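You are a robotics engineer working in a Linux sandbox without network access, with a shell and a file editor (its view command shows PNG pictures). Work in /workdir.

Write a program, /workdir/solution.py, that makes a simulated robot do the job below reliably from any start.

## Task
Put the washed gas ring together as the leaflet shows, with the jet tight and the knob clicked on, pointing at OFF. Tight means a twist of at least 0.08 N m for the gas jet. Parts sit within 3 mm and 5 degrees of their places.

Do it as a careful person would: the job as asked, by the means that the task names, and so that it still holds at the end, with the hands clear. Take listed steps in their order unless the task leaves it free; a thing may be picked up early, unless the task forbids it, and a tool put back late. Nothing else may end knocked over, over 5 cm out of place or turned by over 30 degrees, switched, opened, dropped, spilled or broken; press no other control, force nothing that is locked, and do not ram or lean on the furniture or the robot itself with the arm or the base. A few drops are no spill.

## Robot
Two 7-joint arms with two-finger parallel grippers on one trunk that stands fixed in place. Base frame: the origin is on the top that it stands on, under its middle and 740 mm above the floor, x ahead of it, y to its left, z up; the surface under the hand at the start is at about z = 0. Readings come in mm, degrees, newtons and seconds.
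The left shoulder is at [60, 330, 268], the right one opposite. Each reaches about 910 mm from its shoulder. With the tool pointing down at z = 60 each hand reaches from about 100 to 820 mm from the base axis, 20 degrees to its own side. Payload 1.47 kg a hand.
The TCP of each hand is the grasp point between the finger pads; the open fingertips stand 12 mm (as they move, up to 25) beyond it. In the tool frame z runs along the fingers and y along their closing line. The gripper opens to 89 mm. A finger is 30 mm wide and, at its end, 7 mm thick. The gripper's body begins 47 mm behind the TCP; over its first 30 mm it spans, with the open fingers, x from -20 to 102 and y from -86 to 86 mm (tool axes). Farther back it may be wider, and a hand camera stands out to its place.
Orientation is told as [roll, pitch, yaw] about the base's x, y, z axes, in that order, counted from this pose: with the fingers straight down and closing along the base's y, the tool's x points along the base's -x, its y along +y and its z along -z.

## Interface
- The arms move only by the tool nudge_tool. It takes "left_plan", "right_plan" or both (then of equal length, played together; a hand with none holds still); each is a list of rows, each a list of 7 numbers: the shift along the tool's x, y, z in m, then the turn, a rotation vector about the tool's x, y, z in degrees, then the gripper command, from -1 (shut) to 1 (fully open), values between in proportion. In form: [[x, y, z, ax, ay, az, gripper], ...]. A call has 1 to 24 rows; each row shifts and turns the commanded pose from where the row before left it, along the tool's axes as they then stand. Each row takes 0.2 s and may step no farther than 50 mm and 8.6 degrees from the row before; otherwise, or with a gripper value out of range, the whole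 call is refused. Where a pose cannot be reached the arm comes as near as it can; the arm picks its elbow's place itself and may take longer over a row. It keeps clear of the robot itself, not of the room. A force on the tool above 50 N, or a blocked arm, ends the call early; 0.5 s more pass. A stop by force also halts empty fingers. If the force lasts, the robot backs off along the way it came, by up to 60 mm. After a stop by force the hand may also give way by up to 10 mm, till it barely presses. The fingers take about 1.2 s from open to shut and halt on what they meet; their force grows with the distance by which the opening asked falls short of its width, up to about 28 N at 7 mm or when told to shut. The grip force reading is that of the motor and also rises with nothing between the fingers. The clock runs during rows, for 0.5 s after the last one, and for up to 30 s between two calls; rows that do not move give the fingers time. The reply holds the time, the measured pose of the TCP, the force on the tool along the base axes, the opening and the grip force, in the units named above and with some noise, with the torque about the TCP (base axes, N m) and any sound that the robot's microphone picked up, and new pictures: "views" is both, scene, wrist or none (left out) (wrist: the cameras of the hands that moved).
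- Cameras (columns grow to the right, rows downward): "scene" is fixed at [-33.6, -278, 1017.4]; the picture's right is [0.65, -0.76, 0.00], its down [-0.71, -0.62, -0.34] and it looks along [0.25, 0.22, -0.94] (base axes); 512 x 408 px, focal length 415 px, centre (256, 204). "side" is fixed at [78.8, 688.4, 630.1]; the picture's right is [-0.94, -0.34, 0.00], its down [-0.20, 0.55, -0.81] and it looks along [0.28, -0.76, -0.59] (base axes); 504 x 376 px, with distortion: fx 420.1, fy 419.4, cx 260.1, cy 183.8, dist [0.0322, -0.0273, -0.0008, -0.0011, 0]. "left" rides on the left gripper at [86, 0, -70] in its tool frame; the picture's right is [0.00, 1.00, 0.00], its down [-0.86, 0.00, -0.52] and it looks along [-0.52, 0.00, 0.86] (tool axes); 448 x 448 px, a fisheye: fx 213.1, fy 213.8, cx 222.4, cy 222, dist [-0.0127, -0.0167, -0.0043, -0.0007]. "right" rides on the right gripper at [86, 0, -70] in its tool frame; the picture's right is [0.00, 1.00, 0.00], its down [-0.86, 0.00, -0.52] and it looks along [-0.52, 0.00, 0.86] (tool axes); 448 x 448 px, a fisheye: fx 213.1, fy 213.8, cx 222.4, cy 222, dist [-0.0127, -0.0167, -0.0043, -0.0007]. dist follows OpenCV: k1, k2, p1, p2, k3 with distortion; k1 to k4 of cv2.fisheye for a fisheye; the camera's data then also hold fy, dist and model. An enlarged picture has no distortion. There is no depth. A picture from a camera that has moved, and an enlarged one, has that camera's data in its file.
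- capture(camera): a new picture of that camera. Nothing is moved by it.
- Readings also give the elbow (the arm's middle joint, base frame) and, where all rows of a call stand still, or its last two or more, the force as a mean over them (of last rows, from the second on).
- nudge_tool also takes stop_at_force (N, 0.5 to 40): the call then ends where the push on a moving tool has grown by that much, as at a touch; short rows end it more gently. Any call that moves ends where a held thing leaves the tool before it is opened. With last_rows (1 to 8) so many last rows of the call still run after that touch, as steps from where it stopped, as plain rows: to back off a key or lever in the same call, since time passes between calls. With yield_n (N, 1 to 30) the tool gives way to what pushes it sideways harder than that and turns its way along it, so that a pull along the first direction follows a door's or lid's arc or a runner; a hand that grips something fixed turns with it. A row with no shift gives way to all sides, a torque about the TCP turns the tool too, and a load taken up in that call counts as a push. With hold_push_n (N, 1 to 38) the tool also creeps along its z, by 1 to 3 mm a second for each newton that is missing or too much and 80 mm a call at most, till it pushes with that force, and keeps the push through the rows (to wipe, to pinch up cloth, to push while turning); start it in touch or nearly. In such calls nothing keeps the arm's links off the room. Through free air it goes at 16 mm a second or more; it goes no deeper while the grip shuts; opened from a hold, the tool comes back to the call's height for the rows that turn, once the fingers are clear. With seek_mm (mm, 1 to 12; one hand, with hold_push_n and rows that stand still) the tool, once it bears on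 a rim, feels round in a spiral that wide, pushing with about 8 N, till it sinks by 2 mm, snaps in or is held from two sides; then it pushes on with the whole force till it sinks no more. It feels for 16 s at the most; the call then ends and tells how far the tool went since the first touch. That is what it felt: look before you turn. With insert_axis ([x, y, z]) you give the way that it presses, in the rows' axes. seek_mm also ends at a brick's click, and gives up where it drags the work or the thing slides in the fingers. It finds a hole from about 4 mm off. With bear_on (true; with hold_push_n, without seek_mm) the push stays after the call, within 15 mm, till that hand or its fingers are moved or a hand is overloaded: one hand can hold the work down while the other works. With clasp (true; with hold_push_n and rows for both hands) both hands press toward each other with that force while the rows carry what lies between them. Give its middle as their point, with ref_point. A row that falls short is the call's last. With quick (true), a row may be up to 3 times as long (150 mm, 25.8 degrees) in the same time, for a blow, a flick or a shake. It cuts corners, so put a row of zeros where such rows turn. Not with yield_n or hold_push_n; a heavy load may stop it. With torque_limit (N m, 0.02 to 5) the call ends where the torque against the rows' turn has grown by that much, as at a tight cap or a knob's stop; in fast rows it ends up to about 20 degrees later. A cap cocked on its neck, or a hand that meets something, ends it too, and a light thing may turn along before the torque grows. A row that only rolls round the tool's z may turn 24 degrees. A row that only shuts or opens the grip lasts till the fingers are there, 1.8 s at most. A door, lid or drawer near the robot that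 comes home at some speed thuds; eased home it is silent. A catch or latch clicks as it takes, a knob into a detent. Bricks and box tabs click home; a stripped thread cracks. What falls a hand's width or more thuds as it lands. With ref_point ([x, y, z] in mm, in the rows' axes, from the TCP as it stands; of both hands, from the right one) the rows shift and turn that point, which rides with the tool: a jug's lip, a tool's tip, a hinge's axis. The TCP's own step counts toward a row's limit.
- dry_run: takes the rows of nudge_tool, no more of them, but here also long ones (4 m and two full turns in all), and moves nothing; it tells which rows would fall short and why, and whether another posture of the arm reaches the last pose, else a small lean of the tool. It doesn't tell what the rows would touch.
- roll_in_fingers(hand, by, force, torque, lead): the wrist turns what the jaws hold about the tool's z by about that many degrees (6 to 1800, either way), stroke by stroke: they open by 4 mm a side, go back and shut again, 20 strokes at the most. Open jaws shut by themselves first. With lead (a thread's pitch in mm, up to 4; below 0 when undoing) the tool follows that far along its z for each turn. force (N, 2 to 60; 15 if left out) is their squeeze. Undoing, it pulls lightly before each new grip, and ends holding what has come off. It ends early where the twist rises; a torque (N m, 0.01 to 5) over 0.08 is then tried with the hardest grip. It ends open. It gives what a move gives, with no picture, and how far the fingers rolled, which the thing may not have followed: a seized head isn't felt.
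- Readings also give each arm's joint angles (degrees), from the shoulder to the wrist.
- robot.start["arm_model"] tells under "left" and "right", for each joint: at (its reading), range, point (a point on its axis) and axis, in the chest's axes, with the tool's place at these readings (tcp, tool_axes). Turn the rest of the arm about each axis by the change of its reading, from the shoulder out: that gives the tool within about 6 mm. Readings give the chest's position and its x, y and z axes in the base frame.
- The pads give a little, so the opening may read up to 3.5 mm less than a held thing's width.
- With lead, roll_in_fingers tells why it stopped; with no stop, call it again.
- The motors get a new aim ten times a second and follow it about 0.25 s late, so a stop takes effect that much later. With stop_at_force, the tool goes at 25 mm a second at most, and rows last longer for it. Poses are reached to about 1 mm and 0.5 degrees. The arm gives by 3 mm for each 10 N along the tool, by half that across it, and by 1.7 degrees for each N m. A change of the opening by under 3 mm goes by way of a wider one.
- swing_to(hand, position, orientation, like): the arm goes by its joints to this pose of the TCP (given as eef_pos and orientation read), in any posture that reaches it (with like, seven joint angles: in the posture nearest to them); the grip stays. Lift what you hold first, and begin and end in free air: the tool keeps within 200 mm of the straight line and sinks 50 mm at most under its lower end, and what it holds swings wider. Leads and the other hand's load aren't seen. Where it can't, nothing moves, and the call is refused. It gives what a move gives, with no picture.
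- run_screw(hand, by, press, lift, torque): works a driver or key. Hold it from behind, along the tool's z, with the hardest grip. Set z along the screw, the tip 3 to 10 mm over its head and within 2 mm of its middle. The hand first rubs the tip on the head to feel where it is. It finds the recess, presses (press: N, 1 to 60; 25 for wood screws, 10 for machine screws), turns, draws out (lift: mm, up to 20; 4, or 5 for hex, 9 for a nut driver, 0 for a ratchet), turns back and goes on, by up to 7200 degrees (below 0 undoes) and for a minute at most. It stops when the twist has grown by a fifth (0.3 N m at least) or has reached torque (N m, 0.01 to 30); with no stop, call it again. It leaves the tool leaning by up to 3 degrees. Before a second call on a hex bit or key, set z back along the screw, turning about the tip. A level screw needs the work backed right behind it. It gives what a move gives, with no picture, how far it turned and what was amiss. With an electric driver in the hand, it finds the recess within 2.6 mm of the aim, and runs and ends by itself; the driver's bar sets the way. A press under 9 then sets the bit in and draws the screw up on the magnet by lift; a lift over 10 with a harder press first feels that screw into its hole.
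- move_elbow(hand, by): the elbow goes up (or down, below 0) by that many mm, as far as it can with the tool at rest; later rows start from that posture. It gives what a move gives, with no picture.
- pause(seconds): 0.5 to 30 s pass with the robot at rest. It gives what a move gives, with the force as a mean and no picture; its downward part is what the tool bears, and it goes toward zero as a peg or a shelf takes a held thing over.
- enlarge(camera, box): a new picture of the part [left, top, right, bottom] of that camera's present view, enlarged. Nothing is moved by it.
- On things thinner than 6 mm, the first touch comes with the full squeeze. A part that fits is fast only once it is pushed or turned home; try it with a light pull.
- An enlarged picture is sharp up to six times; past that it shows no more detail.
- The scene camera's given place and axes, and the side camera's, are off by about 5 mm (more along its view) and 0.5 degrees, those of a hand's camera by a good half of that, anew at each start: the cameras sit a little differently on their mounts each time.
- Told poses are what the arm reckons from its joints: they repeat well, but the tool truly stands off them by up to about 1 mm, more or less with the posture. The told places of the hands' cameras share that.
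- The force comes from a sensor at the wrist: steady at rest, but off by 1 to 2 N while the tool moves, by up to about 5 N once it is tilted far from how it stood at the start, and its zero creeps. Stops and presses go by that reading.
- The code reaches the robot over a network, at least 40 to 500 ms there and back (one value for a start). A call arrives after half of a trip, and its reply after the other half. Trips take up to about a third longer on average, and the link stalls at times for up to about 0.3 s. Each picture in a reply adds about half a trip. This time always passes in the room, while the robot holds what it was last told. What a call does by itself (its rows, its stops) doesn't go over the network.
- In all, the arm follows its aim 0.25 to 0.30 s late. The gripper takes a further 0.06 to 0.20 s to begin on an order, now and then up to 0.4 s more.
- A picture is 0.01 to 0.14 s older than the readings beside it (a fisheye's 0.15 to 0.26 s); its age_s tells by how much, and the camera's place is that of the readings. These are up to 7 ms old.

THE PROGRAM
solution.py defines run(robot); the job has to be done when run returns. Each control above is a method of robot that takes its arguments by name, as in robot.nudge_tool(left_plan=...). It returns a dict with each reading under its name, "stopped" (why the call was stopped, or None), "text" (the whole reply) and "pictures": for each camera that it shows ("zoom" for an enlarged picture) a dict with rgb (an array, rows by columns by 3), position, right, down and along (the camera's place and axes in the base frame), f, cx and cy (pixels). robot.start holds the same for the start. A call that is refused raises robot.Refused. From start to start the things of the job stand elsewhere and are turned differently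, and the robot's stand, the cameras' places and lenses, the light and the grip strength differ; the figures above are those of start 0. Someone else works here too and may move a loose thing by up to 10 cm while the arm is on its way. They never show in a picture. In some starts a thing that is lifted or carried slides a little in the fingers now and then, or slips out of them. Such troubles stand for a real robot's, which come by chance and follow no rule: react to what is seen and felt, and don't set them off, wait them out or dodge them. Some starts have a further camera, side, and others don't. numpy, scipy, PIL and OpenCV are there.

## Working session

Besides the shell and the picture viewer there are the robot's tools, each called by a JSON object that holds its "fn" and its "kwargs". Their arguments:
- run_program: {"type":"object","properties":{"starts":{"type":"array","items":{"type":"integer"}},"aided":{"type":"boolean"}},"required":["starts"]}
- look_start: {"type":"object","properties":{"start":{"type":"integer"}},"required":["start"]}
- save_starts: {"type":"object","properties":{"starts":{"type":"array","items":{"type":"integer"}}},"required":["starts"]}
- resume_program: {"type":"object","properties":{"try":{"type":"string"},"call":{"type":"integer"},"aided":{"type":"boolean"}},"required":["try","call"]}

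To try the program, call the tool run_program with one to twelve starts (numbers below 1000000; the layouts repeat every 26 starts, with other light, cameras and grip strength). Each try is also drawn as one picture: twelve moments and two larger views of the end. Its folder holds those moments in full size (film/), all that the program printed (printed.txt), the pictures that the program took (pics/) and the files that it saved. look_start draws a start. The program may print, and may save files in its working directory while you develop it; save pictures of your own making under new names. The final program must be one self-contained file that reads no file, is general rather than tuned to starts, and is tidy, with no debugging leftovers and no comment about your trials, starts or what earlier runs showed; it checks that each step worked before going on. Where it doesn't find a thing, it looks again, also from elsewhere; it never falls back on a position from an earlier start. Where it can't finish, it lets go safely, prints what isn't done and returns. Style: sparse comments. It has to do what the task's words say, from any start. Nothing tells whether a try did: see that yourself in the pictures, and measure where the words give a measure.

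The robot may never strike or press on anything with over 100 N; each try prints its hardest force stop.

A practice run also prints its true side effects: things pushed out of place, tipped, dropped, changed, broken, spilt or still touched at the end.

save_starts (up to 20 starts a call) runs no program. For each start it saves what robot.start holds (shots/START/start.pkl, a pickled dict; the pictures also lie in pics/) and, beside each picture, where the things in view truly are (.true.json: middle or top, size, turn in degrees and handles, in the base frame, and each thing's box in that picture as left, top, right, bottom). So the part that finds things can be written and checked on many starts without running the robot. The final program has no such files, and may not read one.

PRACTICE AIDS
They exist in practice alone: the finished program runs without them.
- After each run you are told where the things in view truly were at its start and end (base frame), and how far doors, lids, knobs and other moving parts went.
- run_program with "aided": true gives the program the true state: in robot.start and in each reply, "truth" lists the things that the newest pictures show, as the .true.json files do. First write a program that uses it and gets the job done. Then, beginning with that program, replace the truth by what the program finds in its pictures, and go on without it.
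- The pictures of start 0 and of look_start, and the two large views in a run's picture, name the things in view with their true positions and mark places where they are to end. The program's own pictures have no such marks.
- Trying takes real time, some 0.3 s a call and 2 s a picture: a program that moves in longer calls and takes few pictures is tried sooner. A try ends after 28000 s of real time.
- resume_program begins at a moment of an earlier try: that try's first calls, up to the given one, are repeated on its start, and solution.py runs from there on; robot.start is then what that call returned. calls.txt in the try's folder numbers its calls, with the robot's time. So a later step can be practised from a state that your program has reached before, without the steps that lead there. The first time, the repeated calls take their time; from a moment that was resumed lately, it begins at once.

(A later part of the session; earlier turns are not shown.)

```bash
cd /workdir; cat lg.py | head -50; cat ev.sh; cat src/z_debug.py; ./ev.sh 034_start1101 60 200
```

```text
import sys,re
# lg.py run [from to] [-v]: compact log
a=[x for x in sys.argv[1:] if x[0]!='-']; v='-v' in sys.argv
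import glob
f=glob.glob(f'/workdir/runs/{a[0]}*/log.txt')[0]
lo,hi=(int(a[1]),int(a[2])) if len(a)>2 else (0,10**6)
n=0
for l in open(f):
    m=re.match(r'\[\s*(\d+)',l)
    if m: n=int(m.group(1))
    if not lo<=n<=hi: continue
    if re.search(r'[<>] (recognise|choose|release)|< (fit_part|seat|take)|> (seat)',l): continue
    if 'move_elbow' in l and not v: continue
    if 'aim:' in l and '-a' not in sys.argv: continue
    if not v and ('spot ' in l or ('nudge_tool' in l and l.rstrip().endswith('|') and 'force' not in l and 'hold' not in l)): continue
    l=re.sub(r' +',' ',l.rstrip()).replace('[ ','[').replace('the force on the tool changed by as much as was asked; the commanded pose now lies on the','FORCE').replace('nudge_tool','nt').replace('change(tool)','d')
    print(l[:260])
#!/bin/bash
# ev.sh RUN [n]: the unusual events of a try
grep -E "TROUBLE in|> trace|< make_out.*True|> lower|> swing|SURVEY|Traceback|SLID" runs/$1/log.txt | grep -vE "TROUBLE in (seat|bring_out|make_out|trace|set_down|hand_views)" | cut -c1-${3:-170} | head -${2:-14}
[ 68  127.9]    SLID gas jet [ 1.18 -0.75 -0.83] 0 True
[ 73  135.5] ! TROUBLE in insert DROPPED ON PURPOSE
[ 76  139.2] > trace gas jet[ 412.24 -174.45  115.36    0.15    0.08  -30.09]
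[ 85  151.0] SURVEY gas jet [ 412.26 -174.49    0.  ] 200 3 35s best [(9.6, [398.0, -166.0, 72.0]), (8.9, [399.0, -166.0, 70.0])] truth [([398.0, -166.0, 72.0], 90)]
[ 94  174.6] SURVEY gas jet [ 397.98 -165.69   72.38] 30 3 29s best [(10.2, [398.0, -165.0, 72.0]), (8.6, [399.0, -166.0, 70.0])] truth [([398.0, -166.0, 72.0], 90)]
[ 94  174.6] < make_out gas jet[ 404.42 -172.54   72.33 -101.54   29.23   88.56] = True
[118  210.8]    SLID gas jet [-0.01  0.32 -0.39] 3 True
[118  210.8] > lower gas jet[378.17  66.93  11.08  -3.33  12.62   0.26] .
[121  217.8] > trace gas jet[377.51  67.12   0.88  -3.34  12.61  -0.04]
[147  233.9] SURVEY gas jet [379.6   67.67  10.13] 30 3 22s best [(12.9, [377.0, 67.0, 10.0]), (11.6, [377.0, 67.0, 5.0])] truth [([377.0, 67.0, 10.0], 0)]
[147  233.9] < make_out gas jet[376.96  67.04   0.     0.     0.    24.03] = True
[199  382.6] ! TROUBLE in insert the arm cannot bring the gas knob to its place
[212  398.8] > trace gas knob[ 377.74   66.18   40.26    0.23   -0.18 -100.16]
[265  414.8] > trace gas knob[ 377.74   66.18   40.26    0.23   -0.18 -100.16]
[296  431.5] SURVEY gas knob [377.68  66.16   0.  ] 200 3 212s best [(17.7, [373.0, 67.0, 14.0]), (17.4, [372.0, 67.0, 13.0])] truth [([373.0, 67.0, 13.0], 0)]
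[326  477.0] SURVEY gas knob [372.88  66.56  13.91] 30 3 44s best [(18.0, [373.0, 67.0, 13.0]), (17.3, [373.0, 67.0, 13.0])] truth [([373.0, 67.0, 13.0], 0)]
[326  477.0] < make_out gas knob[ 372.62   67.16    0.     -0.     -0.   -100.89] = True
[333  497.9] ! TROUBLE in take the gas knob is not where it was
[387  514.6] ! TROUBLE in search the right arm cannot reach its aim
[389  516.8] > trace gas knob[ 372.63   66.99   -0.     -0.     -0.   -100.07]
[422  532.7] SURVEY gas knob [372.62  66.97  12.6 ] 30 3 22s best [(2.0, [385.0, 47.0, 3.0]), (1.8, [365.0, 80.0, 6.0])] truth [([301.0, 88.0, 13.0], 0)]
[455  561.9] SURVEY gas knob [372.62  66.97   0.  ] 200 3 79s best [(18.3, [302.0, 87.0, 14.0]), (18.2, [302.0, 87.0, 14.0])] truth [([301.0, 88.0, 13.0], 0)]
[477  608.3] SURVEY gas knob [301.6   87.37  13.91] 30 3 30s best [(17.5, [301.0, 88.0, 13.0]), (17.5, [301.0, 88.0, 13.0])] truth [([301.0, 88.0, 13.0], 0)]
[477  608.3] < make_out gas knob[300.99  88.06   0.    -0.    -0.   -98.17] = True
[491  635.3] ! TROUBLE in insert the arm cannot bring the gas knob to its place
[514  645.4] > lower gas knob[ 376.96   67.09    9.75   -0.16    0.16 -140.32] .
[529  663.5]    SLID gas knob [-0.86 -0.75 -1.05] 1 True
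[530  663.5] ! TROUBLE in insert the arm cannot bring the gas knob to its place
[554  673.8] > lower gas knob[ 376.67   67.7     9.58   -0.72   -0.24 -179.93] .
[570  691.8]    SLID gas knob [-1.23 -0.33 -0.81] 1 True
[571  691.8] ! TROUBLE in insert the arm cannot bring the gas knob to its place
[599  694.9] > lower gas knob[ 377.     67.41   38.94   -2.26   -0.03 -179.8 ] .
[616  720.9] ! TROUBLE in insert the arm cannot bring the gas knob to its place
[644  724.0] > lower gas knob[ 377.01   67.62   39.95   -2.9    -0.05 -179.78] .
[661  749.2] ! TROUBLE in insert the arm cannot bring the gas knob to its place
[674  757.9] > lower gas knob[ 376.43   67.52   10.37    0.41   -0.05 -120.3 ] .
[690  776.1] ! TROUBLE in insert the arm cannot bring the gas knob to its place
[709  788.0] > lower gas knob[377.13  67.63   9.88   0.59  -0.12 100.09] .
[726  806.6] ! TROUBLE in insert the arm cannot bring the gas knob to its place
[738  815.4] > lower gas knob[377.34  67.17  10.23   0.58  -0.12 159.97] .
[754  834.2]    SLID gas knob [-1.15  0.48 -1.02] 1 True
[755  834.2] ! TROUBLE in insert the arm cannot bring the gas knob to its place
[783  837.5] > lower gas knob[377.06  67.67  39.46   1.6   -0.43 159.93] .
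[786  848.9] > trace gas knob[377.27  67.02  23.86   1.76  -0.32 159.92]
[816  863.7] SURVEY gas knob [377.52  66.93   0.  ] 200 3 73s best [(17.7, [378.0, 67.0, 13.0]), (17.2, [378.0, 67.0, 13.0])] truth [([378.0, 67.0, 13.0], 0)]
[846  909.2] SURVEY gas knob [377.52  66.93  12.6 ] 30 3 35s best [(18.4, [378.0, 67.0, 13.0]), (18.1, [378.0, 67.0, 13.0])] truth [([378.0, 67.0, 13.0], 0)]
[846  909.2] < make_out gas knob[377.89  67.04   0.     0.     0.   159.84] = True
[860  932.8] ! TROUBLE in insert the arm cannot bring the gas knob to its place
[888  936.0] > lower gas knob[377.79  66.52  39.97   1.86  -0.39 160.01] .
[905  961.1] ! TROUBLE in insert the arm cannot bring the gas knob to its place
[933  964.4] > lower gas knob[378.31  66.85  39.54   1.78  -0.12 159.96] .cat: src/z_debug.py: No such file or directory
```

```bash
cd /workdir; cat z_debug.py; python3 lg.py 034_start1101 170 265 -v | cut -c1-240
```

```text
# ================= DEBUG (not part of the final program)
import time as _time, traceback as _tb, pickle as _pickle
np.set_printoptions(suppress=True, precision=2, linewidth=200)
_LOG = []
_TRUTH = []
_N = [0]
_J = [None]


def _log(*a):
    t = _J[0].arms[0].readings.get("t", 0) if _J[0] else 0
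    with open("log.txt", "a") as f:
        print(f"[{_N[0]:3d} {t:6.1f}]", *a, file=f)


class _Robot:
    def __init__(self, robot):
        self._r, self.start, self.Refused = robot, robot.start, robot.Refused

    def __getattr__(self, name):
        def call(**k):
            r = getattr(self._r, name)(**k)
            _N[0] += 1
            for t in r.get('truth') or []:
                _TRUTH.append((_N[0], t))
            opts = {a: b for a, b in k.items() if "plan" not in a}
            side = "left" if "left_plan" in k or k.get("hand") == "left" else "right"
            if name == "dry_run":
                if "short" in r["text"]:
                    _log("   dry_run", side, r["text"][:230].replace("\n", " "))
            elif name not in ("enlarge", "capture"):
                extra = [l for l in r["text"].split("\n") if not re.match(r"(left_|right_|chest|t:|left joints|right joints)", l)]
                _log("  ", name, side[0], len(k.get(side + "_plan", [])), opts or "", np.array(r[side + "_eef_pos"]), np.array(r[side + "_orientation"]), "F", np.array(r[side + "_contact_force"]),
                     "T", np.array(r[side + "_wrist_torque"]), "w", r[side + "_grip_width"], "E", int(r[side + "_elbow"][2]), "|", " ".join(extra)[:400])
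            return r
        return call


def _overlay(view, shape, pose, name):
    im = cv2.resize((255 * (view.rgb / 255) ** 0.7).astype(np.uint8), None, fx=1.5, fy=1.5, interpolation=cv2.INTER_CUBIC)
    pass
    for u in view.edges(shape, pose)[1]:
        cv2.circle(im, tuple(np.round(((u + .5) * 1.5 - .5) * 8).astype(int)), 7, (0, 255, 0), -1, cv2.LINE_AA, 3)
    cv2.imwrite(name, im[:, :, ::-1], [cv2.IMWRITE_JPEG_QUALITY, 88])


_fit0 = fit


def fit(views, shape, pose, freedom, reach=3.0):
    import sys
    f = _fit0(views, shape, pose, freedom, reach)
    who = sys._getframe(1).f_code.co_name
    if who not in ("spot", "settle", "<listcomp>", "<genexpr>", "calibrate") and not (who == "inspect_load" and (sys._getframe(1).f_locals["drop"] or sys._getframe(1).f_locals["swing"])):
        j = _J[0]
        rel = untwist(inverse(j.body.pose) @ f.pose) if j.body.pose is not None else ""
        _log(f" FIT {who} {shape.name} score {f.score:.2f} n {sum(len(m.weights) for m in f.matches)} change(tool)", (lambda d: np.r_[j.arm.pose[:3, :3].T @ (f.pose[:3, 3] - pose[:3, 3]), j.arm.pose[:3, :3].T @ pose[:3, :3] @ d[3:]])(untwist(inverse(pose) @ f.pose)), "in body", rel)
        tag = f"f{_N[0]:03d}_{who}_{shape.name.split()[-1]}"
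        _overlay(views[0], shape, f.pose, tag + ".jpg")
        v = views[0]
        _pickle.dump(dict(rgb=v.rgb.astype(np.float16), pose=v.pose, focal=v.focal, centre=v.centre, tool=j.arm.pose, width=j.arm.width, start=pose, end=f.pose, name=shape.name, body=j.body.pose,
                          hiding=[(s.name, p) for s, p in v.hiding]), open(tag + ".pkl", "wb"))
    return f


def _wrap(cls, name):
    old = getattr(cls, name)

    def new(self, *a, **k):
        def show(x):
            if isinstance(x, Thing):
                return x.part.name + ("" if x.pose is None else str(untwist(x.pose)))
            if isinstance(x, Step):
                return x.part.name
            if isinstance(x, Arm):
                return x.side
            if isinstance(x, np.ndarray) and x.shape == (4, 4):
                return str(untwist(x))
            if isinstance(x, list) and x and isinstance(x[0], Thing):
                return str([t.part.name for t in x])
            if isinstance(x, (bool, type(None), float, int)) or isinstance(x, np.ndarray) and x.size < 4:
                return str(x)
            return "."
        _log(">", name, *map(show, a))
        try:
            r = old(self, *a, **k)
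        except Trouble as e:
            _log("! TROUBLE in", name, e)
            raise
        _log("<", name, *[show(x) for x in a if isinstance(x, Thing)], "=", show(r))
        return r
    setattr(cls, name, new)


for _n in "search calibrate take finish lower release tighten click_on fit_part choose recognise hand_views back_off set_down bring_out insert is_seated leave trace make_out".split():
    if hasattr(Job, _n):
        _wrap(Job, _n)
_wrap(Arm, 'swing')
_spot0 = spot


def spot(view, part, centre, radius, *a, **k):
    fits = _spot0(view, part, centre, radius, *a, **k)
    good = [f for f in fits if f.score > 0.28]
    if good:
        _log("   spot", part.name, [(round(float(f.score), 2), untwist(f.pose)[[0, 1, 2, 5]].round().tolist()) for f in good])
    return fits


_note0 = Arm.note


def _note(self, reply, slack=None):
    before = self.aim
    r = _note0(self, reply, slack)
    _log("      aim: step", untwist(self.aim)[:3] - untwist(before)[:3], "miss", self.pose[:3, 3] - self.aim[:3, 3], untwist(self.pose @ inverse(self.aim))[3:])
    return r


Arm.note = _note
_init0 = Job.__init__


def _init(self, robot):
    _init0(self, robot)
    _J[0] = self


Job.__init__ = _init
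_work0 = Job.work


def _work(self):
    try:
        if "ONLY" in globals():
            self.take_stock()
            for step in LEAFLET:
                if step.part.name.split()[-1] in ONLY:
                    try:
                        self.fit_part(step)
                    except Hopeless as e:
                        print("FAILED", step.part.name, e)
                        _log("FAILED", step.part.name, e)
                        self.leave()
            return
        _work0(self)
    except Exception:
        _log(_tb.format_exc())
        raise


Job.work = _work
_run0 = run


def run(robot):
    try:
        _run0(_Robot(robot))
    except Exception:
        _log(_tb.format_exc())
        print(_tb.format_exc()[-200:])


def _save(job, index):
    parents = {id(t): ("t", i) for i, t in enumerate(job.things)}
    parents.update({id(a): ("a", i) for i, a in enumerate(job.arms)})
    arms = [{k: (v.__dict__ if k == "camera" else v) for k, v in a.__dict__.items() if k not in ("robot", "readings")} for a in job.arms]
    things = [(t.local, parents.get(id(t.parent)), t.lost, t.grip and tuple(t.grip)) for t in job.things]
    _pickle.dump(dict(arms=arms, things=things, index=index, arm=job.arms.index(job.arm), n=_N[0], done=[job.things.index(t) for t in job.done],
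                      extra={k: v for k, v in job.__dict__.items() if k in ("bare", "tried", "scene_fix")}), open(f"state{index:02d}_{_N[0]}.pkl", "wb"))


def _load(robot, path):
    d = _pickle.load(open(path, "rb"))
    class R:
        start = _pickle.load(open("/workdir/shots/16/start.pkl", "rb"))
    job, readings = Job(R), dict(robot.start)
    job.robot = robot
    job.__dict__.update(d["extra"])
    for a, state in zip(job.arms, d["arms"]):
        a.__dict__.update(state); a.robot, a.readings = robot, readings
        a.camera = View.__new__(View); a.camera.__dict__.update(state["camera"])
    job.arm = job.arms[d["arm"]]
    for t, (local, p, lost, grip) in zip(job.things, d["things"]):
        t.local, t.lost, t.grip, t.parent = local, lost, grip and Grip(*grip), p and (job.things if p[0] == "t" else job.arms)[p[1]]
    job.done = [job.things[i] for i in d["done"]]
    _J[0], _N[0] = job, d["n"]
    return job, d["index"]


_fit_part0 = Job.fit_part


def _fit_part(self, step):
    _save(self, len(self.done))
    return _fit_part0(self, step)


Job.fit_part = _fit_part
if "RESUME" in globals():
    def _run0(robot):
        job, index = _load(robot, RESUME)
        if "EXPERIMENT" in globals():
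            return EXPERIMENT(job)
        try:
            for step in LEAFLET[index:globals().get("UNTIL", 99)]:
                job.fit_part(step)
        except (Trouble, Hopeless) as e:
            print("Stopped", e)
        job.leave()


_settle0 = settle


def settle(views, part, guesses):
    r = _settle0(views, part, guesses)
    _log("      settle", [(round(tilt(p)), carry(p, part.middle).round().tolist()) for p in r[:3]])
    return r


_survey0 = Job.survey


def _survey(self, thing, centre, radius):
    n0 = _N[0]; t0 = _time.time()
    views, guesses = _survey0(self, thing, centre, radius)
    truth = list({tuple(t["centre"]): t for n, t in _TRUTH if n > n0 and t["name"] == thing.part.name}.values())
    _log("SURVEY", thing.part.name, np.array(centre), radius, len(views), f"{_time.time() - t0:.0f}s", "best", [(round(float(e), 1), carry(g, thing.part.middle).round().tolist()) for e, g in guesses[:2]], "truth", [(t["centre"], t.get("tilt", 0)) for t in truth if t["centre"][2] < 90 or t.get("tilt", 0) > 6 or len(truth) < 2])
    data = [dict(rgb=v.rgb.astype(np.float16), pose=v.pose, focal=v.focal, centre=v.centre, hiding=[(s.name, p) for s, p in v.hiding], width=89) for v in views]
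    _pickle.dump(dict(name=thing.part.name, centre=centre, radius=radius, views=data, truth=truth, guesses=guesses, body=self.body.pose), open(f"survey{_N[0]:03d}.pkl", "wb"))
    return views, guesses


Job.survey = _survey
_take0 = Job.take


def _take(self, thing, ways):
    r = _take0(self, thing, ways)
    if r:
        _log("   TOOK", thing.part.name, "w", thing.grip.width, "z", thing.grip.z, "tool tilt", round(tilt(self.arm.pose @ DOWN)), "part tilt", round(tilt(thing.pose)))
    return r


Job.take = _take
if "DROPS" in globals():
    import random as _random
    _bring0 = Job.bring
    _dropped = []

    def _bring(self, thing, goal):
        import sys
        arm, rng = self.arm, _random.Random(int(goal[0, 3] * 1000))
        if thing in _dropped or rng.random() > DROPS.get(thing.part.name.split()[-1], 0):
            return _bring0(self, thing, goal)
        _dropped.append(thing)
        rows = arm.rows(arm.low_route(goal, carry(thing.local, thing.part.hull), self.terrain(thing)))
        cut = max(rng.randrange(len(rows) // 3, len(rows)) - 2, 0)
        arm.asked = arm.width + 5
        arm.play([r if i < cut else r[:6] + [2 * arm.asked / 89 - 1] for i, r in enumerate(rows)][:cut + 4])
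        arm.play(arm.still(2))
        arm.rise(30)
        arm.grip(0)
        raise Trouble("DROPPED ON PURPOSE")

    Job.bring = _bring


_inspect0 = Job.inspect_load


def _inspect(self, thing):
    before = thing.pose
    r = _inspect0(self, thing)
    d = inverse(before) @ thing.pose
    if np.linalg.norm(d[:3, 3]) > 1.5 or tilt(d) > 2 or not r:
        _log("   SLID", thing.part.name, thing.pose[:3, 3] - before[:3, 3], round(tilt(d)), r)
    return r


Job.inspect_load = _inspect
[170 258.2] dry_run right right hand would fall short: row 3, 4, 5, 6, 7 (row 3: joint 6, 7 at its end (1 is at the shoulder); short by 76.0 mm and 11.0 degrees; another posture of the arm reaches the last pose)
[171 258.2] dry_run right right hand would fall short: row 3, 4, 5, 6, 7 (row 3: joint 6, 7 at its end (1 is at the shoulder); short by 49.0 mm and 4.0 degrees; another posture of the arm reaches the last pose)
[172 258.2] dry_run right right hand would fall short: row 4, 5, 6, 7 (row 4: joint 6, 7 at its end (1 is at the shoulder); short by 69.0 mm and 2.0 degrees; another posture of the arm reaches the last pose)
[175 258.2] nt r 13 [412.4 -174. 114.7] [0.4 0.7 -105.4] F [0.4 0.3 -0.5] T [-0.03 0.07 0. ] w 18.0 E 427 | hardest press of base, trunk or arm so far: 39 N stops so far: 1
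[176 263.7] FIT sight gas ring body score 0.71 n 556 d [-0.34 -0.19 0.15 0. 0. -0.06] in body [-0.27 -0.27 -0.16 -0. 0. 0.06]
[176 263.7] FIT sight gas ring body score 0.70 n 554 d [0.9 0.08 -1.75 0. 0. -0.05] in body [-0.3 -0.28 -0.24 -0. 0. 0.05]
[176 263.7] FIT sight gas ring body score 0.71 n 557 d [-1.55 -0.46 2.02 0. 0. -0.05] in body [-0.23 -0.25 -0.04 -0. -0. 0.05]
[177 263.7] FIT inspect_load gas jet score 0.94 n 125 d [-0. -0.02 -0. 0.06 -0.01 0. ] in body [0.36 0.04 86.27 0.18 -0.04 14.81]
[178 263.7] nt r 2 [412.5 -173.9 114.7] [0.4 0.7 -105.4] F [0.4 0.2 -0.5] T [-0.02 0.07 -0.01] w 18.0 E 427 | hardest press of base, trunk or arm so far: 39 N stops so far: 1
[179 265.9] nt r 3 {'stop_at_force': 8} [411.9 -173.8 104.8] [0.3 0.7 -105.4] F [0.5 0.2 -0.2] T [-0.03 0.09 -0.01] w 18.0 E 425 | hardest press of base, trunk or arm so far: 39 N stops so far: 1
[180 267.2] nt r 18 {'stop_at_force': 8} [412. -174.4 96.1] [0.3 0.6 -105.4] F [0.3 -0.5 0.3] T [-0.12 0.11 0.01] w 18.0 E 422 | hardest press of base, trunk or arm so far: 39 N stops so far: 1 stopped in row 13 (right hand): FORCE row's li
[180 270.5] < insert gas jet[411.97 -175.01 67.67 0.13 0.1 14.81] gas ring body[412.07 -174.62 -0. -0. 0. 0. ] = None
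[180 270.5] > finish gas jet[411.97 -175.01 67.67 0.13 0.1 14.81] gas jet
[180 270.5] > tighten gas jet[411.97 -175.01 67.67 0.13 0.1 14.81]
[181 270.5] roll_in_fingers r 0 {'hand': 'right', 'by': 1800, 'force': 15, 'torque': 0.15, 'lead': 1.0} [412.2 -174.9 93.9] [-0.1 -0.4 -56.2] F [0. 0.3 -0.1] T [-0.04 0. -0.01] w 28.1 E 516 | hardest press of base, trunk or arm so far: 39 N
[182 334.9] roll_in_fingers r 0 {'hand': 'right', 'by': 1800, 'force': 15, 'torque': 0.15, 'lead': 1.0} [411.9 -174.9 93. ] [0.1 -0.5 -81.8] F [0.1 0.3 -0.4] T [-0.05 0.01 -0.01] w 27.4 E 517 | hardest press of base, trunk or arm so far: 39
[182 360.9] < tighten gas jet[412.07 -174.62 66. -0. 0. 0. ] = None
[183 360.9] nt r 1 [411.9 -174.9 93. ] [0.1 -0.5 -81.8] F [-0.1 0.3 -0.3] T [-0.05 -0.01 -0.01] w 24.5 E 517 | hardest press of base, trunk or arm so far: 39 N stops so far: 1
[184 362.4] nt r 3 [411.6 -175.1 133. ] [0.1 -0.5 -81.8] F [0.2 -0.1 -0.8] T [0.01 0.04 -0.01] w 24.5 E 528 | hardest press of base, trunk or arm so far: 39 N stops so far: 1
[184 363.7] > is_seated gas jet[412.07 -174.62 66. -0. 0. 0. ] gas jet
[185 363.7] FIT is_seated gas jet score 0.89 n 127 d [-0.24 0.06 0.06 0.27 -0.49 0.01] in body [0.1 -0.23 63.95 -0.53 0.2 -0.02]
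[185 363.7] < is_seated gas jet[412.07 -174.62 64. -0. 0. 0. ] = .
[185 363.7] < finish gas jet[412.07 -174.62 64. -0. 0. 0. ] = None
[185 363.7] > fit_part gas knob
[185 363.7] > search .
[185 363.7] < search = None
[186 363.7] move_elbow r 0 {'hand': 'right', 'by': 300} [411.7 -175.3 132.7] [0.1 -0.5 -81.8] F [0.3 0.4 -0.6] T [-0.06 0.05 -0.01] w 24.5 E 528 | right hand out of reach, approached as far as the arm can: row 1 hardest press of base, trunk
[186 365.1] > take gas knob[187.4 -12.54 0. 0. 0. 159.31] .
[188 365.1] nt r 24 [266.9 -42.7 135.2] [0. -0.3 84. ] F [0.1 -0.3 -0.2] T [0.04 0.03 0. ] w 27.4 E 524 | hardest press of base, trunk or arm so far: 39 N stops so far: 1
[189 370.8] nt r 13 [187.5 -12.7 93.7] [0.1 -0.1 159.2] F [0. 0.5 -0.3] T [-0.08 0.01 0. ] w 27.4 E 489 | hardest press of base, trunk or arm so far: 39 N stops so far: 1
[190 374.2] FIT sight gas knob score 0.73 n 219 d [-3.19 -0.58 0.39 0. -0. 2.18] in body [-227.44 163.77 -0.39 -0. -0. 157.13]
[190 374.2] FIT sight gas knob score 0.72 n 220 d [-2.26 -0.59 -1.22 0. -0. 2.14] in body [-227.63 163.84 -0.78 -0. -0. 157.16]
< truncated lines 317-329 >
...rt gas knob[184.02 -10.41 9.47 1.59 -0.24 157.14] gas ring body[412.07 -174.62 -0. -0. 0. 0. ] . 12 0 5
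[199 382.6] dry_run right right hand would fall short: row 5, 6, 7, 8, 9 (row 5: joint 6, 7 at its end (1 is at the shoulder); short by 15.0 mm and 14.0 degrees; another posture of the arm reaches the last pose)
[199 382.6] ! TROUBLE in insert the arm cannot bring the gas knob to its place
[199 382.6] > back_off gas knob[184.02 -10.41 9.47 1.59 -0.24 157.14] False
[200 382.6] nt r 2 [185. -10.5 78.5] [0.1 -0.1 157.2] F [0.2 -0.2 -0.8] T [0.02 0.03 -0.01] w 11.9 E 487 | hardest press of base, trunk or arm so far: 39 N stops so far: 1
[201 384.5] move_elbow r 0 {'hand': 'right', 'by': 300} [184.9 -10.7 78.4] [0. -0.1 157.2] F [0. 0.1 -0.7] T [-0.01 0. -0.01] w 11.9 E 525 | right hand out of reach, approached as far as the arm can: row 1 hardest press of base, trunk or ar
[201 385.9] < back_off gas knob[184.25 -10.45 39.57 1.56 -0.38 157.14] = None
[201 385.9] > set_down gas knob[184.25 -10.45 39.57 1.56 -0.38 157.14]
[202 385.9] dry_run right right hand would fall short: row 5, 6, 7, 8 (row 5: joint 6, 7 at its end (1 is at the shoulder); short by 34.0 mm and 22.0 degrees; another posture of the arm reaches the last pose)
[203 385.9] dry_run right right hand would fall short: row 5, 6, 7, 8 (row 5: joint 6, 7 at its end (1 is at the shoulder); short by 13.0 mm and 7.0 degrees; another posture of the arm reaches the last pose)
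[204 385.9] dry_run right right hand would fall short: row 6, 7, 8, 9 (row 6: joint 6, 7 at its end (1 is at the shoulder); short by 52.0 mm and 38.0 degrees; another posture of the arm reaches the last pose)
[206 385.9] nt r 18 [377.2 66.3 49.6] [0. 0.8 -100.1] F [-0.4 -0.6 2. ] T [-0.06 0.04 0. ] w 17.3 E 373 | hardest press of base, trunk or arm so far: 39 N stops so far: 1
[207 391.9] nt r 2 [377.1 66.4 49.7] [0.1 0.8 -100.2] F [0.1 -0.6 2.6] T [-0.07 0.05 0. ] w 16.9 E 373 | hardest press of base, trunk or arm so far: 39 N stops so far: 1
[208 393.0] nt r 1 [377.1 66. 78.8] [0.2 1. -100.2] F [-0.1 0.3 -0.7] T [-0.05 0. -0.01] w 16.9 E 385 | hardest press of base, trunk or arm so far: 39 N stops so far: 1
[209 393.9] nt r 1 [377.5 66.1 79.1] [0.3 1.1 -100.1] F [0.5 0.1 -0.4] T [-0.02 0.07 0. ] w 0.0 E 386 | hardest press of base, trunk or arm so far: 39 N stops so far: 1
[209 395.3] ! TROUBLE in set_down DROPPED ON PURPOSE
[209 395.3] > back_off gas knob[377.74 66.18 40.26 0.23 -0.18 -100.16] False
[210 395.3] nt r 1 [377.4 66.1 79.1] [0.3 1.1 -100.1] F [0.5 0. -0.6] T [0. 0.08 -0.01] w 28.1 E 386 | hardest press of base, trunk or arm so far: 39 N stops so far: 1
[211 396.6] nt r 2 [377. 67.1 109. ] [0.3 1.2 -100.1] F [0.2 -0.1 -1. ] T [0.01 0.03 -0.01] w 28.1 E 395 | hardest press of base, trunk or arm so far: 39 N stops so far: 1
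[212 397.8] move_elbow r 0 {'hand': 'right', 'by': 300} [377. 67.1 108.8] [0.3 1.1 -100.2] F [0.3 0.2 -0.3] T [-0.03 0.05 -0.01] w 28.1 E 401 | right hand out of reach, approached as far as the arm can: row 1 hardest press of base, trunk or
[212 398.8] < back_off gas knob[377.74 66.18 40.26 0.23 -0.18 -100.16] = None
[212 398.8] > search .
[212 398.8] < search = None
[212 398.8] > trace gas knob[377.74 66.18 40.26 0.23 -0.18 -100.16]
[212 398.8] > hand_views [377.68 66.16 0. ] 3 150 0.0
[213 398.8] dry_run right right hand would fall short: row 2, 3, 4, 5, 6 (row 2: joint 6, 7 at its end (1 is at the shoulder); short by 12.0 mm and 0.0 degrees; another posture of the arm reaches the last pose)
[214 398.8] dry_run right right hand would fall short: row 2, 3, 4, 5, 6 (row 2: joint 6, 7 at its end (1 is at the shoulder); short by 12.0 mm and 0.0 degrees; another posture of the arm reaches the last pose)
[215 398.8] dry_run right right hand would fall short: row 2, 3, 4, 5 (row 2: joint 6, 7 at its end (1 is at the shoulder); short by 12.0 mm and 0.0 degrees; another posture of the arm reaches the last pose)
[216 398.8] dry_run right right hand would fall short: row 1 (row 1: joint 6, 7 at its end (1 is at the shoulder); short by 73.0 mm and 5.0 degrees; another posture of the arm reaches the last pose)
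[217 398.8] dry_run right right hand would fall short: row 2, 3, 4, 5 (row 2: joint 6, 7 at its end (1 is at the shoulder); short by 12.0 mm and 0.0 degrees; another posture of the arm reaches the last pose)
[218 398.8] dry_run right right hand would fall short: row 2, 3, 4, 5 (row 2: joint 6, 7 at its end (1 is at the shoulder); short by 12.0 mm and 0.0 degrees; another posture of the arm reaches the last pose)
[219 398.8] dry_run right right hand would fall short: row 2, 3, 4, 5, 6 (row 2: joint 6, 7 at its end (1 is at the shoulder); short by 12.0 mm and 0.0 degrees; another posture of the arm reaches the last pose)
[220 398.8] dry_run right right hand would fall short: row 2 (row 2: joint 6, 7 at its end (1 is at the shoulder); short by 12.0 mm and 0.0 degrees; another posture of the arm reaches the last pose)
[221 398.8] dry_run right right hand would fall short: row 2, 3, 4, 5, 6 (row 2: joint 6, 7 at its end (1 is at the shoulder); short by 12.0 mm and 0.0 degrees; another posture of the arm reaches the last pose)
[222 398.8] dry_run right right hand would fall short: row 2 (row 2: joint 6, 7 at its end (1 is at the shoulder); short by 12.0 mm and 0.0 degrees; another posture of the arm reaches the last pose)
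[223 398.8] dry_run right right hand would fall short: row 2, 3, 4, 5 (row 2: joint 6, 7 at its end (1 is at the shoulder); short by 12.0 mm and 0.0 degrees; another posture of the arm reaches the last pose)
[224 398.8] dry_run right right hand would fall short: row 2 (row 2: joint 6, 7 at its end (1 is at the shoulder); short by 12.0 mm and 0.0 degrees; another posture of the arm reaches the last pose)
[225 398.8] dry_run right right hand would fall short: row 2, 3, 4, 5 (row 2: joint 6, 7 at its end (1 is at the shoulder); short by 12.0 mm and 0.0 degrees; another posture of the arm reaches the last pose)
[226 398.8] dry_run right right hand would fall short: row 2 (row 2: joint 6, 7 at its end (1 is at the shoulder); short by 12.0 mm and 0.0 degrees; another posture of the arm reaches the last pose)
[227 398.8] dry_run right right hand would fall short: row 2, 3, 4, 5 (row 2: joint 6, 7 at its end (1 is at the shoulder); short by 12.0 mm and 0.0 degrees; another posture of the arm reaches the last pose)
[228 398.8] dry_run right right hand would fall short: row 2, 3, 4, 5 (row 2: joint 6, 7 at its end (1 is at the shoulder); short by 12.0 mm and 0.0 degrees; another posture of the arm reaches the last pose)
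[229 398.8] dry_run right right hand would fall short: row 2, 3, 4, 5, 6, 7 (row 2: joint 6, 7 at its end (1 is at the shoulder); short by 12.0 mm and 0.0 degrees; another posture of the arm reaches the last pose)
[230 398.8] dry_run right right hand would fall short: row 2, 4, 5, 6 (row 2: joint 6, 7 at its end (1 is at the shoulder); short by 12.0 mm and 0.0 degrees; another posture of the arm reaches the last pose)
[231 398.8] dry_run right right hand would fall short: row 2, 3, 4, 5, 6 (row 2: joint 6, 7 at its end (1 is at the shoulder); short by 12.0 mm and 0.0 degrees; another posture of the arm reaches the last pose)
[232 398.8] dry_run right right hand would fall short: row 2 (row 2: joint 6, 7 at its end (1 is at the shoulder); short by 12.0 mm and 0.0 degrees; another posture of the arm reaches the last pose)
[233 398.8] dry_run right right hand would fall short: row 2, 3, 4, 5 (row 2: joint 6, 7 at its end (1 is at the shoulder); short by 12.0 mm and 0.0 degrees; another posture of the arm reaches the last pose)
[234 398.8] dry_run right right hand would fall short: row 2 (row 2: joint 6, 7 at its end (1 is at the shoulder); short by 12.0 mm and 0.0 degrees; another posture of the arm reaches the last pose)
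[235 398.8] dry_run right right hand would fall short: row 2, 3, 4, 5 (row 2: joint 6, 7 at its end (1 is at the shoulder); short by 12.0 mm and 0.0 degrees; another posture of the arm reaches the last pose)
[236 398.8] dry_run right right hand would fall short: row 2 (row 2: joint 6, 7 at its end (1 is at the shoulder); short by 12.0 mm and 0.0 degrees; another posture of the arm reaches the last pose)
[237 398.8] dry_run right right hand would fall short: row 2, 3, 4, 5, 6, 7 (row 2: joint 6, 7 at its end (1 is at the shoulder); short by 12.0 mm and 0.0 degrees; another posture of the arm reaches the last pose)
[238 398.8] dry_run right right hand would fall short: row 2, 3, 4, 5, 6 (row 2: joint 6, 7 at its end (1 is at the shoulder); short by 12.0 mm and 0.0 degrees; another posture of the arm reaches the last pose)
[239 398.8] dry_run right right hand would fall short: row 2, 3, 4, 5, 6 (row 2: joint 6, 7 at its end (1 is at the shoulder); short by 12.0 mm and 0.0 degrees; another posture of the arm reaches the last pose)
[240 398.8] dry_run right right hand would fall short: row 2, 4, 5, 6 (row 2: joint 6, 7 at its end (1 is at the shoulder); short by 12.0 mm and 0.0 degrees; another posture of the arm reaches the last pose)
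[241 398.8] dry_run right right hand would fall short: row 2, 3, 4, 5, 6, 7 (row 2: joint 6, 7 at its end (1 is at the shoulder); short by 12.0 mm and 0.0 degrees; another posture of the arm reaches the last pose)
[242 398.8] dry_run right right hand would fall short: row 2, 3, 4, 5 (row 2: joint 6, 7 at its end (1 is at the shoulder); short by 12.0 mm and 0.0 degrees; another posture of the arm reaches the last pose)
[243 398.8] dry_run right right hand would fall short: row 2 (row 2: joint 6, 7 at its end (1 is at the shoulder); short by 12.0 mm and 0.0 degrees; another posture of the arm reaches the last pose)
[244 398.8] dry_run right right hand would fall short: row 2, 3, 4, 5 (row 2: joint 6, 7 at its end (1 is at the shoulder); short by 12.0 mm and 0.0 degrees; another posture of the arm reaches the last pose)
[245 398.8] dry_run right right hand would fall short: row 2, 3, 4, 5 (row 2: joint 6, 7 at its end (1 is at the shoulder); short by 12.0 mm and 0.0 degrees; another posture of the arm reaches the last pose)
[246 398.8] dry_run right right hand would fall short: row 2 (row 2: joint 6, 7 at its end (1 is at the shoulder); short by 12.0 mm and 0.0 degrees; another posture of the arm reaches the last pose)
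[247 398.8] dry_run right right hand would fall short: row 2, 3, 4, 5, 6 (row 2: joint 6, 7 at its end (1 is at the shoulder); short by 12.0 mm and 0.0 degrees; another posture of the arm reaches the last pose)
[248 398.8] dry_run right right hand would fall short: row 2, 4, 5, 6 (row 2: joint 6, 7 at its end (1 is at the shoulder); short by 12.0 mm and 0.0 degrees; another posture of the arm reaches the last pose)
[249 398.8] dry_run right right hand would fall short: row 2 (row 2: joint 6, 7 at its end (1 is at the shoulder); short by 12.0 mm and 0.0 degrees; another posture of the arm reaches the last pose)
[250 398.8] dry_run right right hand would fall short: row 2 (row 2: joint 6, 7 at its end (1 is at the shoulder); short by 12.0 mm and 0.0 degrees; another posture of the arm reaches the last pose)
[251 398.8] dry_run right right hand would fall short: row 2, 3, 4, 5 (row 2: joint 6, 7 at its end (1 is at the shoulder); short by 12.0 mm and 0.0 degrees; another posture of the arm reaches the last pose)
[252 398.8] dry_run right right hand would fall short: row 2, 3, 4, 5 (row 2: joint 6, 7 at its end (1 is at the shoulder); short by 12.0 mm and 0.0 degrees; another posture of the arm reaches the last pose)
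[253 398.8] dry_run right right hand would fall short: row 2 (row 2: joint 6, 7 at its end (1 is at the shoulder); short by 12.0 mm and 0.0 degrees; another posture of the arm reaches the last pose)
[254 398.8] dry_run right right hand would fall short: row 2, 3, 4, 5, 6 (row 2: joint 6, 7 at its end (1 is at the shoulder); short by 12.0 mm and 0.0 degrees; another posture of the arm reaches the last pose)
[255 398.8] dry_run right right hand would fall short: row 2 (row 2: joint 6, 7 at its end (1 is at the shoulder); short by 12.0 mm and 0.0 degrees; another posture of the arm reaches the last pose)
[256 398.8] dry_run right right hand would fall short: row 2, 3, 4, 5 (row 2: joint 6, 7 at its end (1 is at the shoulder); short by 12.0 mm and 0.0 degrees; another posture of the arm reaches the last pose)
[257 398.8] dry_run right right hand would fall short: row 2 (row 2: joint 6, 7 at its end (1 is at the shoulder); short by 12.0 mm and 0.0 degrees; another posture of the arm reaches the last pose)
[258 398.8] dry_run right right hand would fall short: row 2 (row 2: joint 6, 7 at its end (1 is at the shoulder); short by 12.0 mm and 0.0 degrees; another posture of the arm reaches the last pose)
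[259 398.8] move_elbow r 0 {'hand': 'right', 'by': 300} [377. 67.1 108.7] [0.3 1.1 -100.1] F [0. 0.4 -0.4] T [-0.06 0.01 -0.01] w 28.1 E 401 | right hand out of reach, approached as far as the arm can: row 1 hardest press of base, trunk or 
[260 408.7] nt r 24 [376. 65.7 239.3] [0.2 1.2 -100.1] F [0. 0.2 -0.5] T [-0.03 0. -0.01] w 28.1 E 411 | right hand out of reach, approached as far as the arm can: row 5 (row 5: joint 6, 7 at its end (1 is at the shoulder); short by 41.0 mm
[261 410.5] move_elbow r 0 {'hand': 'right', 'by': 300} [375.9 65.7 239. ] [0.2 1.1 -100.1] F [0.1 0.1 -0.5] T [-0.01 0.02 -0.01] w 28.1 E 411 | right hand out of reach, approached as far as the arm can: row 1 hardest press of base, trunk o
[262 411.5] dry_run right right hand would fall short: row 1, 2, 3, 4, 5, 6, 7, 8, 9, 10 (row 1: joint 6, 7 at its end (1 is at the shoulder); short by 32.0 mm and 0.0 degrees; another posture of the arm reaches the last pose)
[263 411.5] nt r 4 [374.6 65.4 243.9] [0.3 1.5 -100.3] F [0.1 0.2 -0.5] T [-0.03 0.02 -0.01] w 28.1 E 412 | right hand out of reach, approached as far as the arm can: row 1 (row 1: joint 6, 7 at its end (1 is at the shoulder); short by 29.0
[263 412.6] ! TROUBLE in hand_views the right arm cannot reach its aim
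[263 412.6] ! TROUBLE in trace the right arm cannot reach its aim
[263 412.6] > back_off gas knob[377.74 66.18 40.26 0.23 -0.18 -100.16] False
[264 412.6] nt r 3 [373.1 64.1 252.6] [0.7 1.8 -100.7] F [0.4 0. -0.5] T [0. 0.06 -0.01] w 28.1 E 418 | right hand out of reach, approached as far as the arm can: row 2 (row 2: joint 6, 7 at its end (1 is at the shoulder); short by 11.0 mm 
[265 413.8] move_elbow r 0 {'hand': 'right', 'by': 300} [373.1 64.1 252.6] [0.7 1.8 -100.7] F [0.2 0. -0.4] T [0. 0.03 -0.01] w 28.1 E 418 | right hand out of reach, approached as far as the arm can: row 1 hardest press of base, trunk or ar
[265 414.8] < back_off gas knob[377.74 66.18 40.26 0.23 -0.18 -100.16] = None
[265 414.8] > search .
[265 414.8] < search = None
[265 414.8] > trace gas knob[377.74 66.18 40.26 0.23 -0.18 -100.16]
[265 414.8] > hand_views [377.68 66.16 0. ] 3 150 0.0
```

```bash
cd /workdir; grep -n "hardest press" runs/034_start1101/log.txt | head -2 | cut -c1-400; grep -c "hardest press" runs/03[0-4]*/log.txt | grep -v ":0"; head -3 runs/034_start1101/calls.txt | cut -c1-300; ls runs/034_start1101 | grep -v "^f[0-9]" | head -30
```

```text
272:[112  197.9]    nudge_tool r 21  [430.6  62.5  49.7] [  -3.2   66.6 -164.8] F [-1.3 -0.6  0.3] T [0.01 0.02 0.  ] w 17.3 E 335 | the right forearm leant on something, up to 43 N hardest press of base, trunk or arm so far: 39 N stops so far: 1 stopped in row 21 (right hand): the arm was blocked (forearm on something outside); the commanded pose is now the measured one
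277:[113  205.6]    nudge_tool r 2  [431.   61.7  79.3] [  -3.1   66.6 -164.6] F [-1.1 -1.1  0.1] T [0.05 0.   0.08] w 17.3 E 380 | the right forearm leant on something, up to 5 N hardest press of base, trunk or arm so far: 39 N stops so far: 1
runs/034_start1100/log.txt:79
runs/034_start1101/log.txt:217
1 1.0 s move_elbow
2 5.1 s nudge_tool
3 6.2 s move_elbow
calls.txt
film
film.png
log.txt
pics
printed.txt
solution.py
state00_33.pkl
state01_56.pkl
state02_185.pkl
survey085.pkl
survey094.pkl
survey147.pkl
survey296.pkl
survey326.pkl
survey422.pkl
survey455.pkl
survey477.pkl
survey816.pkl
survey846.pkl
```

```bash
cd /workdir; python3 lg.py 034_start1101 94 170 -v | grep -v dry_run | sed 's/hardest press.*//' | cut -c1-200 | grep -v " FIT " | head -70
```

```text
[94 174.6] < hand_views = .
[94 174.6] SURVEY gas jet [397.98 -165.69 72.38] 30 3 29s best [(10.2, [398.0, -165.0, 72.0]), (8.6, [399.0, -166.0, 70.0])] truth [([398.0, -166.0, 72.0], 90)]
[94 174.6] settle [(91, [398.0, -166.0, 72.0]), (91, [398.0, -166.0, 72.0])]
[94 174.6] < make_out gas jet[404.42 -172.54 72.33 -101.54 29.23 88.56] = True
[94 174.6] < trace gas jet[404.42 -172.54 72.33 -101.54 29.23 88.56] = None
[95 174.6] move_elbow r 0 {'hand': 'right', 'by': 300} [382.4 -140. 250. ] [0.1 0. -60.1] F [0.6 0.2 -0.2] T [-0.01 0.09 -0.01] w 88.9 E 561 | right hand out of reach, approached as far as the arm can
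[95 182.3] > take gas jet[404.42 -172.54 72.33 -101.54 29.23 88.56] .
[95 182.3] > bring_out gas jet[404.42 -172.54 72.33 -101.54 29.23 88.56]
[96 182.3] move_elbow r 0 {'hand': 'right', 'by': 300} [382.4 -140. 250. ] [0.1 0. -60.1] F [0.5 0.1 -0.2] T [-0.01 0.09 -0.01] w 88.9 E 561 | right hand out of reach, approached as far as the arm can
[96 183.4] > take gas jet[404.42 -172.54 72.33 -101.54 29.23 88.56] .
[98 183.4] nt r 8 [392.3 -153.7 149.9] [-2.9 -14.8 -46.5] F [0.2 0.2 -0.3] T [-0.03 0.04 -0.02] w 29.9 E 566 |
[101 189.6] nt r 3 [392.1 -155.7 114.5] [-2.7 -14.4 -47.1] F [0.1 0.4 -0.1] T [-0.05 0.01 -0.01] w 29.9 E 565 |
[103 191.5] nt r 2 [392.2 -155.8 114.5] [-3. -13.7 -47. ] F [0. 0.1 0. ] T [-0.01 0. -0.01] w 29.9 E 565 |
[104 193.1] nt r 8 {'stop_at_force': 8} [390.9 -156.2 95.2] [-3. -13.7 -47. ] F [-0.2 0.3 -0.1] T [-0.05 -0.03 -0.01] w 29.9 E 564 |
[105 195.4] nt r 1 [391. -156.6 95.3] [-2.9 -13.5 -47.2] F [-0.5 1. 0.1] T [-0.04 -0.01 0. ] w 17.6 E 564 |
[106 196.7] nt r 2 [391.2 -155.6 104.8] [-2.9 -13.5 -47.2] F [0.4 0. -0.5] T [-0.01 0.06 -0.02] w 17.6 E 564 |
[107 197.9] TOOK gas jet w 17.6 z 11 tool tilt 14 part tilt 90
[107 197.9] > set_down gas jet[405.15 -172.23 81.18 -99.96 28.78 89.49]
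[112 197.9] nt r 21 [430.6 62.5 49.7] [-3.2 66.6 -164.8] F [-1.3 -0.6 0.3] T [0.01 0.02 0. ] w 17.3 E 335 | the right forearm leant on something, up to 43 N 
[112 205.6] ! TROUBLE in set_down the right arm was stopped (stopped in row 21 (right hand): the arm was blocked (forearm on something outside); the commanded pose is now the measured one)
[112 205.6] ! TROUBLE in bring_out the right arm was stopped (stopped in row 21 (right hand): the arm was blocked (forearm on something outside); the commanded pose is now the measured one)
[112 205.6] > back_off gas jet[449.13 68.79 24.28 -2.57 9.35 0.57] False
[113 205.6] nt r 2 [431. 61.7 79.3] [-3.1 66.6 -164.6] F [-1.1 -1.1 0.1] T [0.05 0. 0.08] w 17.3 E 380 | the right forearm leant on something, up to 5 N 
[114 206.8] move_elbow r 0 {'hand': 'right', 'by': 300} [430.7 61.6 80. ] [-3.1 66.7 -164.7] F [-0.8 -1.2 0. ] T [0.07 -0.01 0.11] w 17.3 E 437 | right hand out of reach, approached as far as the arm 
[114 208.3] < back_off gas jet[449.28 67.89 54.62 -2.58 9.24 0.58] = None
[114 208.3] > set_down gas jet[449.28 67.89 54.62 -2.58 9.24 0.58]
[117 208.3] nt r 5 [359.7 60.6 37. ] [-2.2 66.3 -164.1] F [-1. -0.9 0.2] T [0.04 0.01 0.05] w 17.3 E 401 | 
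[118 210.8] SLID gas jet [-0.01 0.32 -0.39] 3 True
[118 210.8] > lower gas jet[378.17 66.93 11.08 -3.33 12.62 0.26] .
[119 210.8] nt r 12 {'stop_at_force': 5} [359.3 60.6 27. ] [-2.2 66.3 -164.1] F [-0.9 -1. 1.4] T [0.05 -0.02 0.07] w 17.3 E 392 | 
[120 214.7] nt r 1 [359. 60.9 26.8] [-2.1 66.3 -164.3] F [-1.2 -0.9 0.5] T [0.04 0. 0.06] w 24.1 E 390 | 
[121 216.4] nt r 3 [358.8 60.7 67.4] [-2.1 66.3 -164.3] F [-1. -0.7 0.1] T [0.05 -0.04 0.03] w 24.1 E 427 | 
[121 217.8] < lower gas jet[377.51 67.12 0.88 -3.34 12.61 -0.04] = None
[121 217.8] < set_down gas jet[377.51 67.12 0.88 -3.34 12.61 -0.04] = None
[121 217.8] > search .
[121 217.8] < search = None
[121 217.8] > trace gas jet[377.51 67.12 0.88 -3.34 12.61 -0.04]
[121 217.8] > make_out gas jet[377.51 67.12 0.88 -3.34 12.61 -0.04] [377.51 67.12 0.88 -3.34 12.61 -0.04]
[121 217.8] > hand_views [379.6 67.67 10.13] 3 42.960255580808166 10.134383898470801
[124 217.8] nt r 17 [404.6 81.9 250.4] [0.1 2.1 -150.4] F [0. 0.3 0.3] T [-0.05 0. -0.01] w 88.9 E 396 | 
[125 222.3] nt r 2 [404. 81.6 249.5] [0. 1.6 -150.4] F [0.4 0.1 0.2] T [0. 0.07 -0.01] w 88.9 E 391 | 
[130 223.4] nt r 17 [393.9 41.1 249.5] [-0.9 0.1 119.9] F [0.3 0.4 -0.1] T [-0.05 0.05 -0.01] w 88.9 E 463 | 
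[146 228.4] nt r 9 [468.4 -88.8 250.1] [-0.6 0.1 119.8] F [-0.1 0.2 0.1] T [-0.02 0. -0.01] w 88.9 E 487 | 
[147 233.9] < hand_views = .
[147 233.9] SURVEY gas jet [379.6 67.67 10.13] 30 3 22s best [(12.9, [377.0, 67.0, 10.0]), (11.6, [377.0, 67.0, 5.0])] truth [([377.0, 67.0, 10.0], 0)]
[147 233.9] settle [(0, [377.0, 67.0, 10.0]), (179, [377.0, 67.0, 10.0])]
[147 233.9] < make_out gas jet[376.96 67.04 0. 0. 0. 24.03] = True
[147 233.9] < trace gas jet[376.96 67.04 0. 0. 0. 24.03] = None
[148 233.9] move_elbow r 0 {'hand': 'right', 'by': 300} [468.3 -88.8 250.1] [-0.6 0.1 119.8] F [0. 0.3 0.1] T [-0.03 0. -0.01] w 88.9 E 487 | right hand out of reach, approached as far as the arm can:
[148 240.4] > take gas jet[376.96 67.04 0. 0. 0. 24.03] .
[156 240.4] nt r 24 [377.1 67.3 132.8] [0. 0.1 -96.1] F [0.4 0.2 0.1] T [-0.03 0.06 0. ] w 33.1 E 381 | 
[157 248.2] nt r 3 [377.2 67. 82.6] [0.1 0.1 -96.2] F [0.6 0.2 0.1] T [-0.03 0.09 -0.01] w 33.1 E 364 | 
[160 249.5] nt r 3 [376.3 67.6 47.9] [0.1 0.1 -96.1] F [0.1 0.3 0. ] T [-0.04 0.03 -0.01] w 33.1 E 351 | 
[162 251.5] nt r 2 [376.7 66.5 48.2] [0.1 0.1 -96.2] F [0.2 0.2 0. ] T [-0.02 0.04 -0.01] w 33.1 E 352 | 
[163 253.0] nt r 9 {'stop_at_force': 8} [377. 67.5 27.4] [0.1 0.1 -96.2] F [0.2 0.7 0. ] T [-0.1 0.03 -0.01] w 33.1 E 342 | 
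[164 255.5] nt r 1 [377. 67.4 27.4] [0.1 0.1 -96.2] F [0. 0.5 0.1] T [-0.08 0.01 0. ] w 18.0 E 342 | 
[165 257.1] nt r 2 [376.7 66.8 37.5] [0.1 0.1 -96.2] F [0.2 0.2 -0.2] T [-0.02 0.03 -0.01] w 18.0 E 348 | 
[166 258.2] TOOK gas jet w 17.6 z 3 tool tilt 0 part tilt 0
[166 258.2] > insert gas jet[376.66 65.96 9.07 -0.3 0.4 24.02] gas ring body[412.29 -174.39 -0. -0. 0. -0.05] . 10 4 5
```

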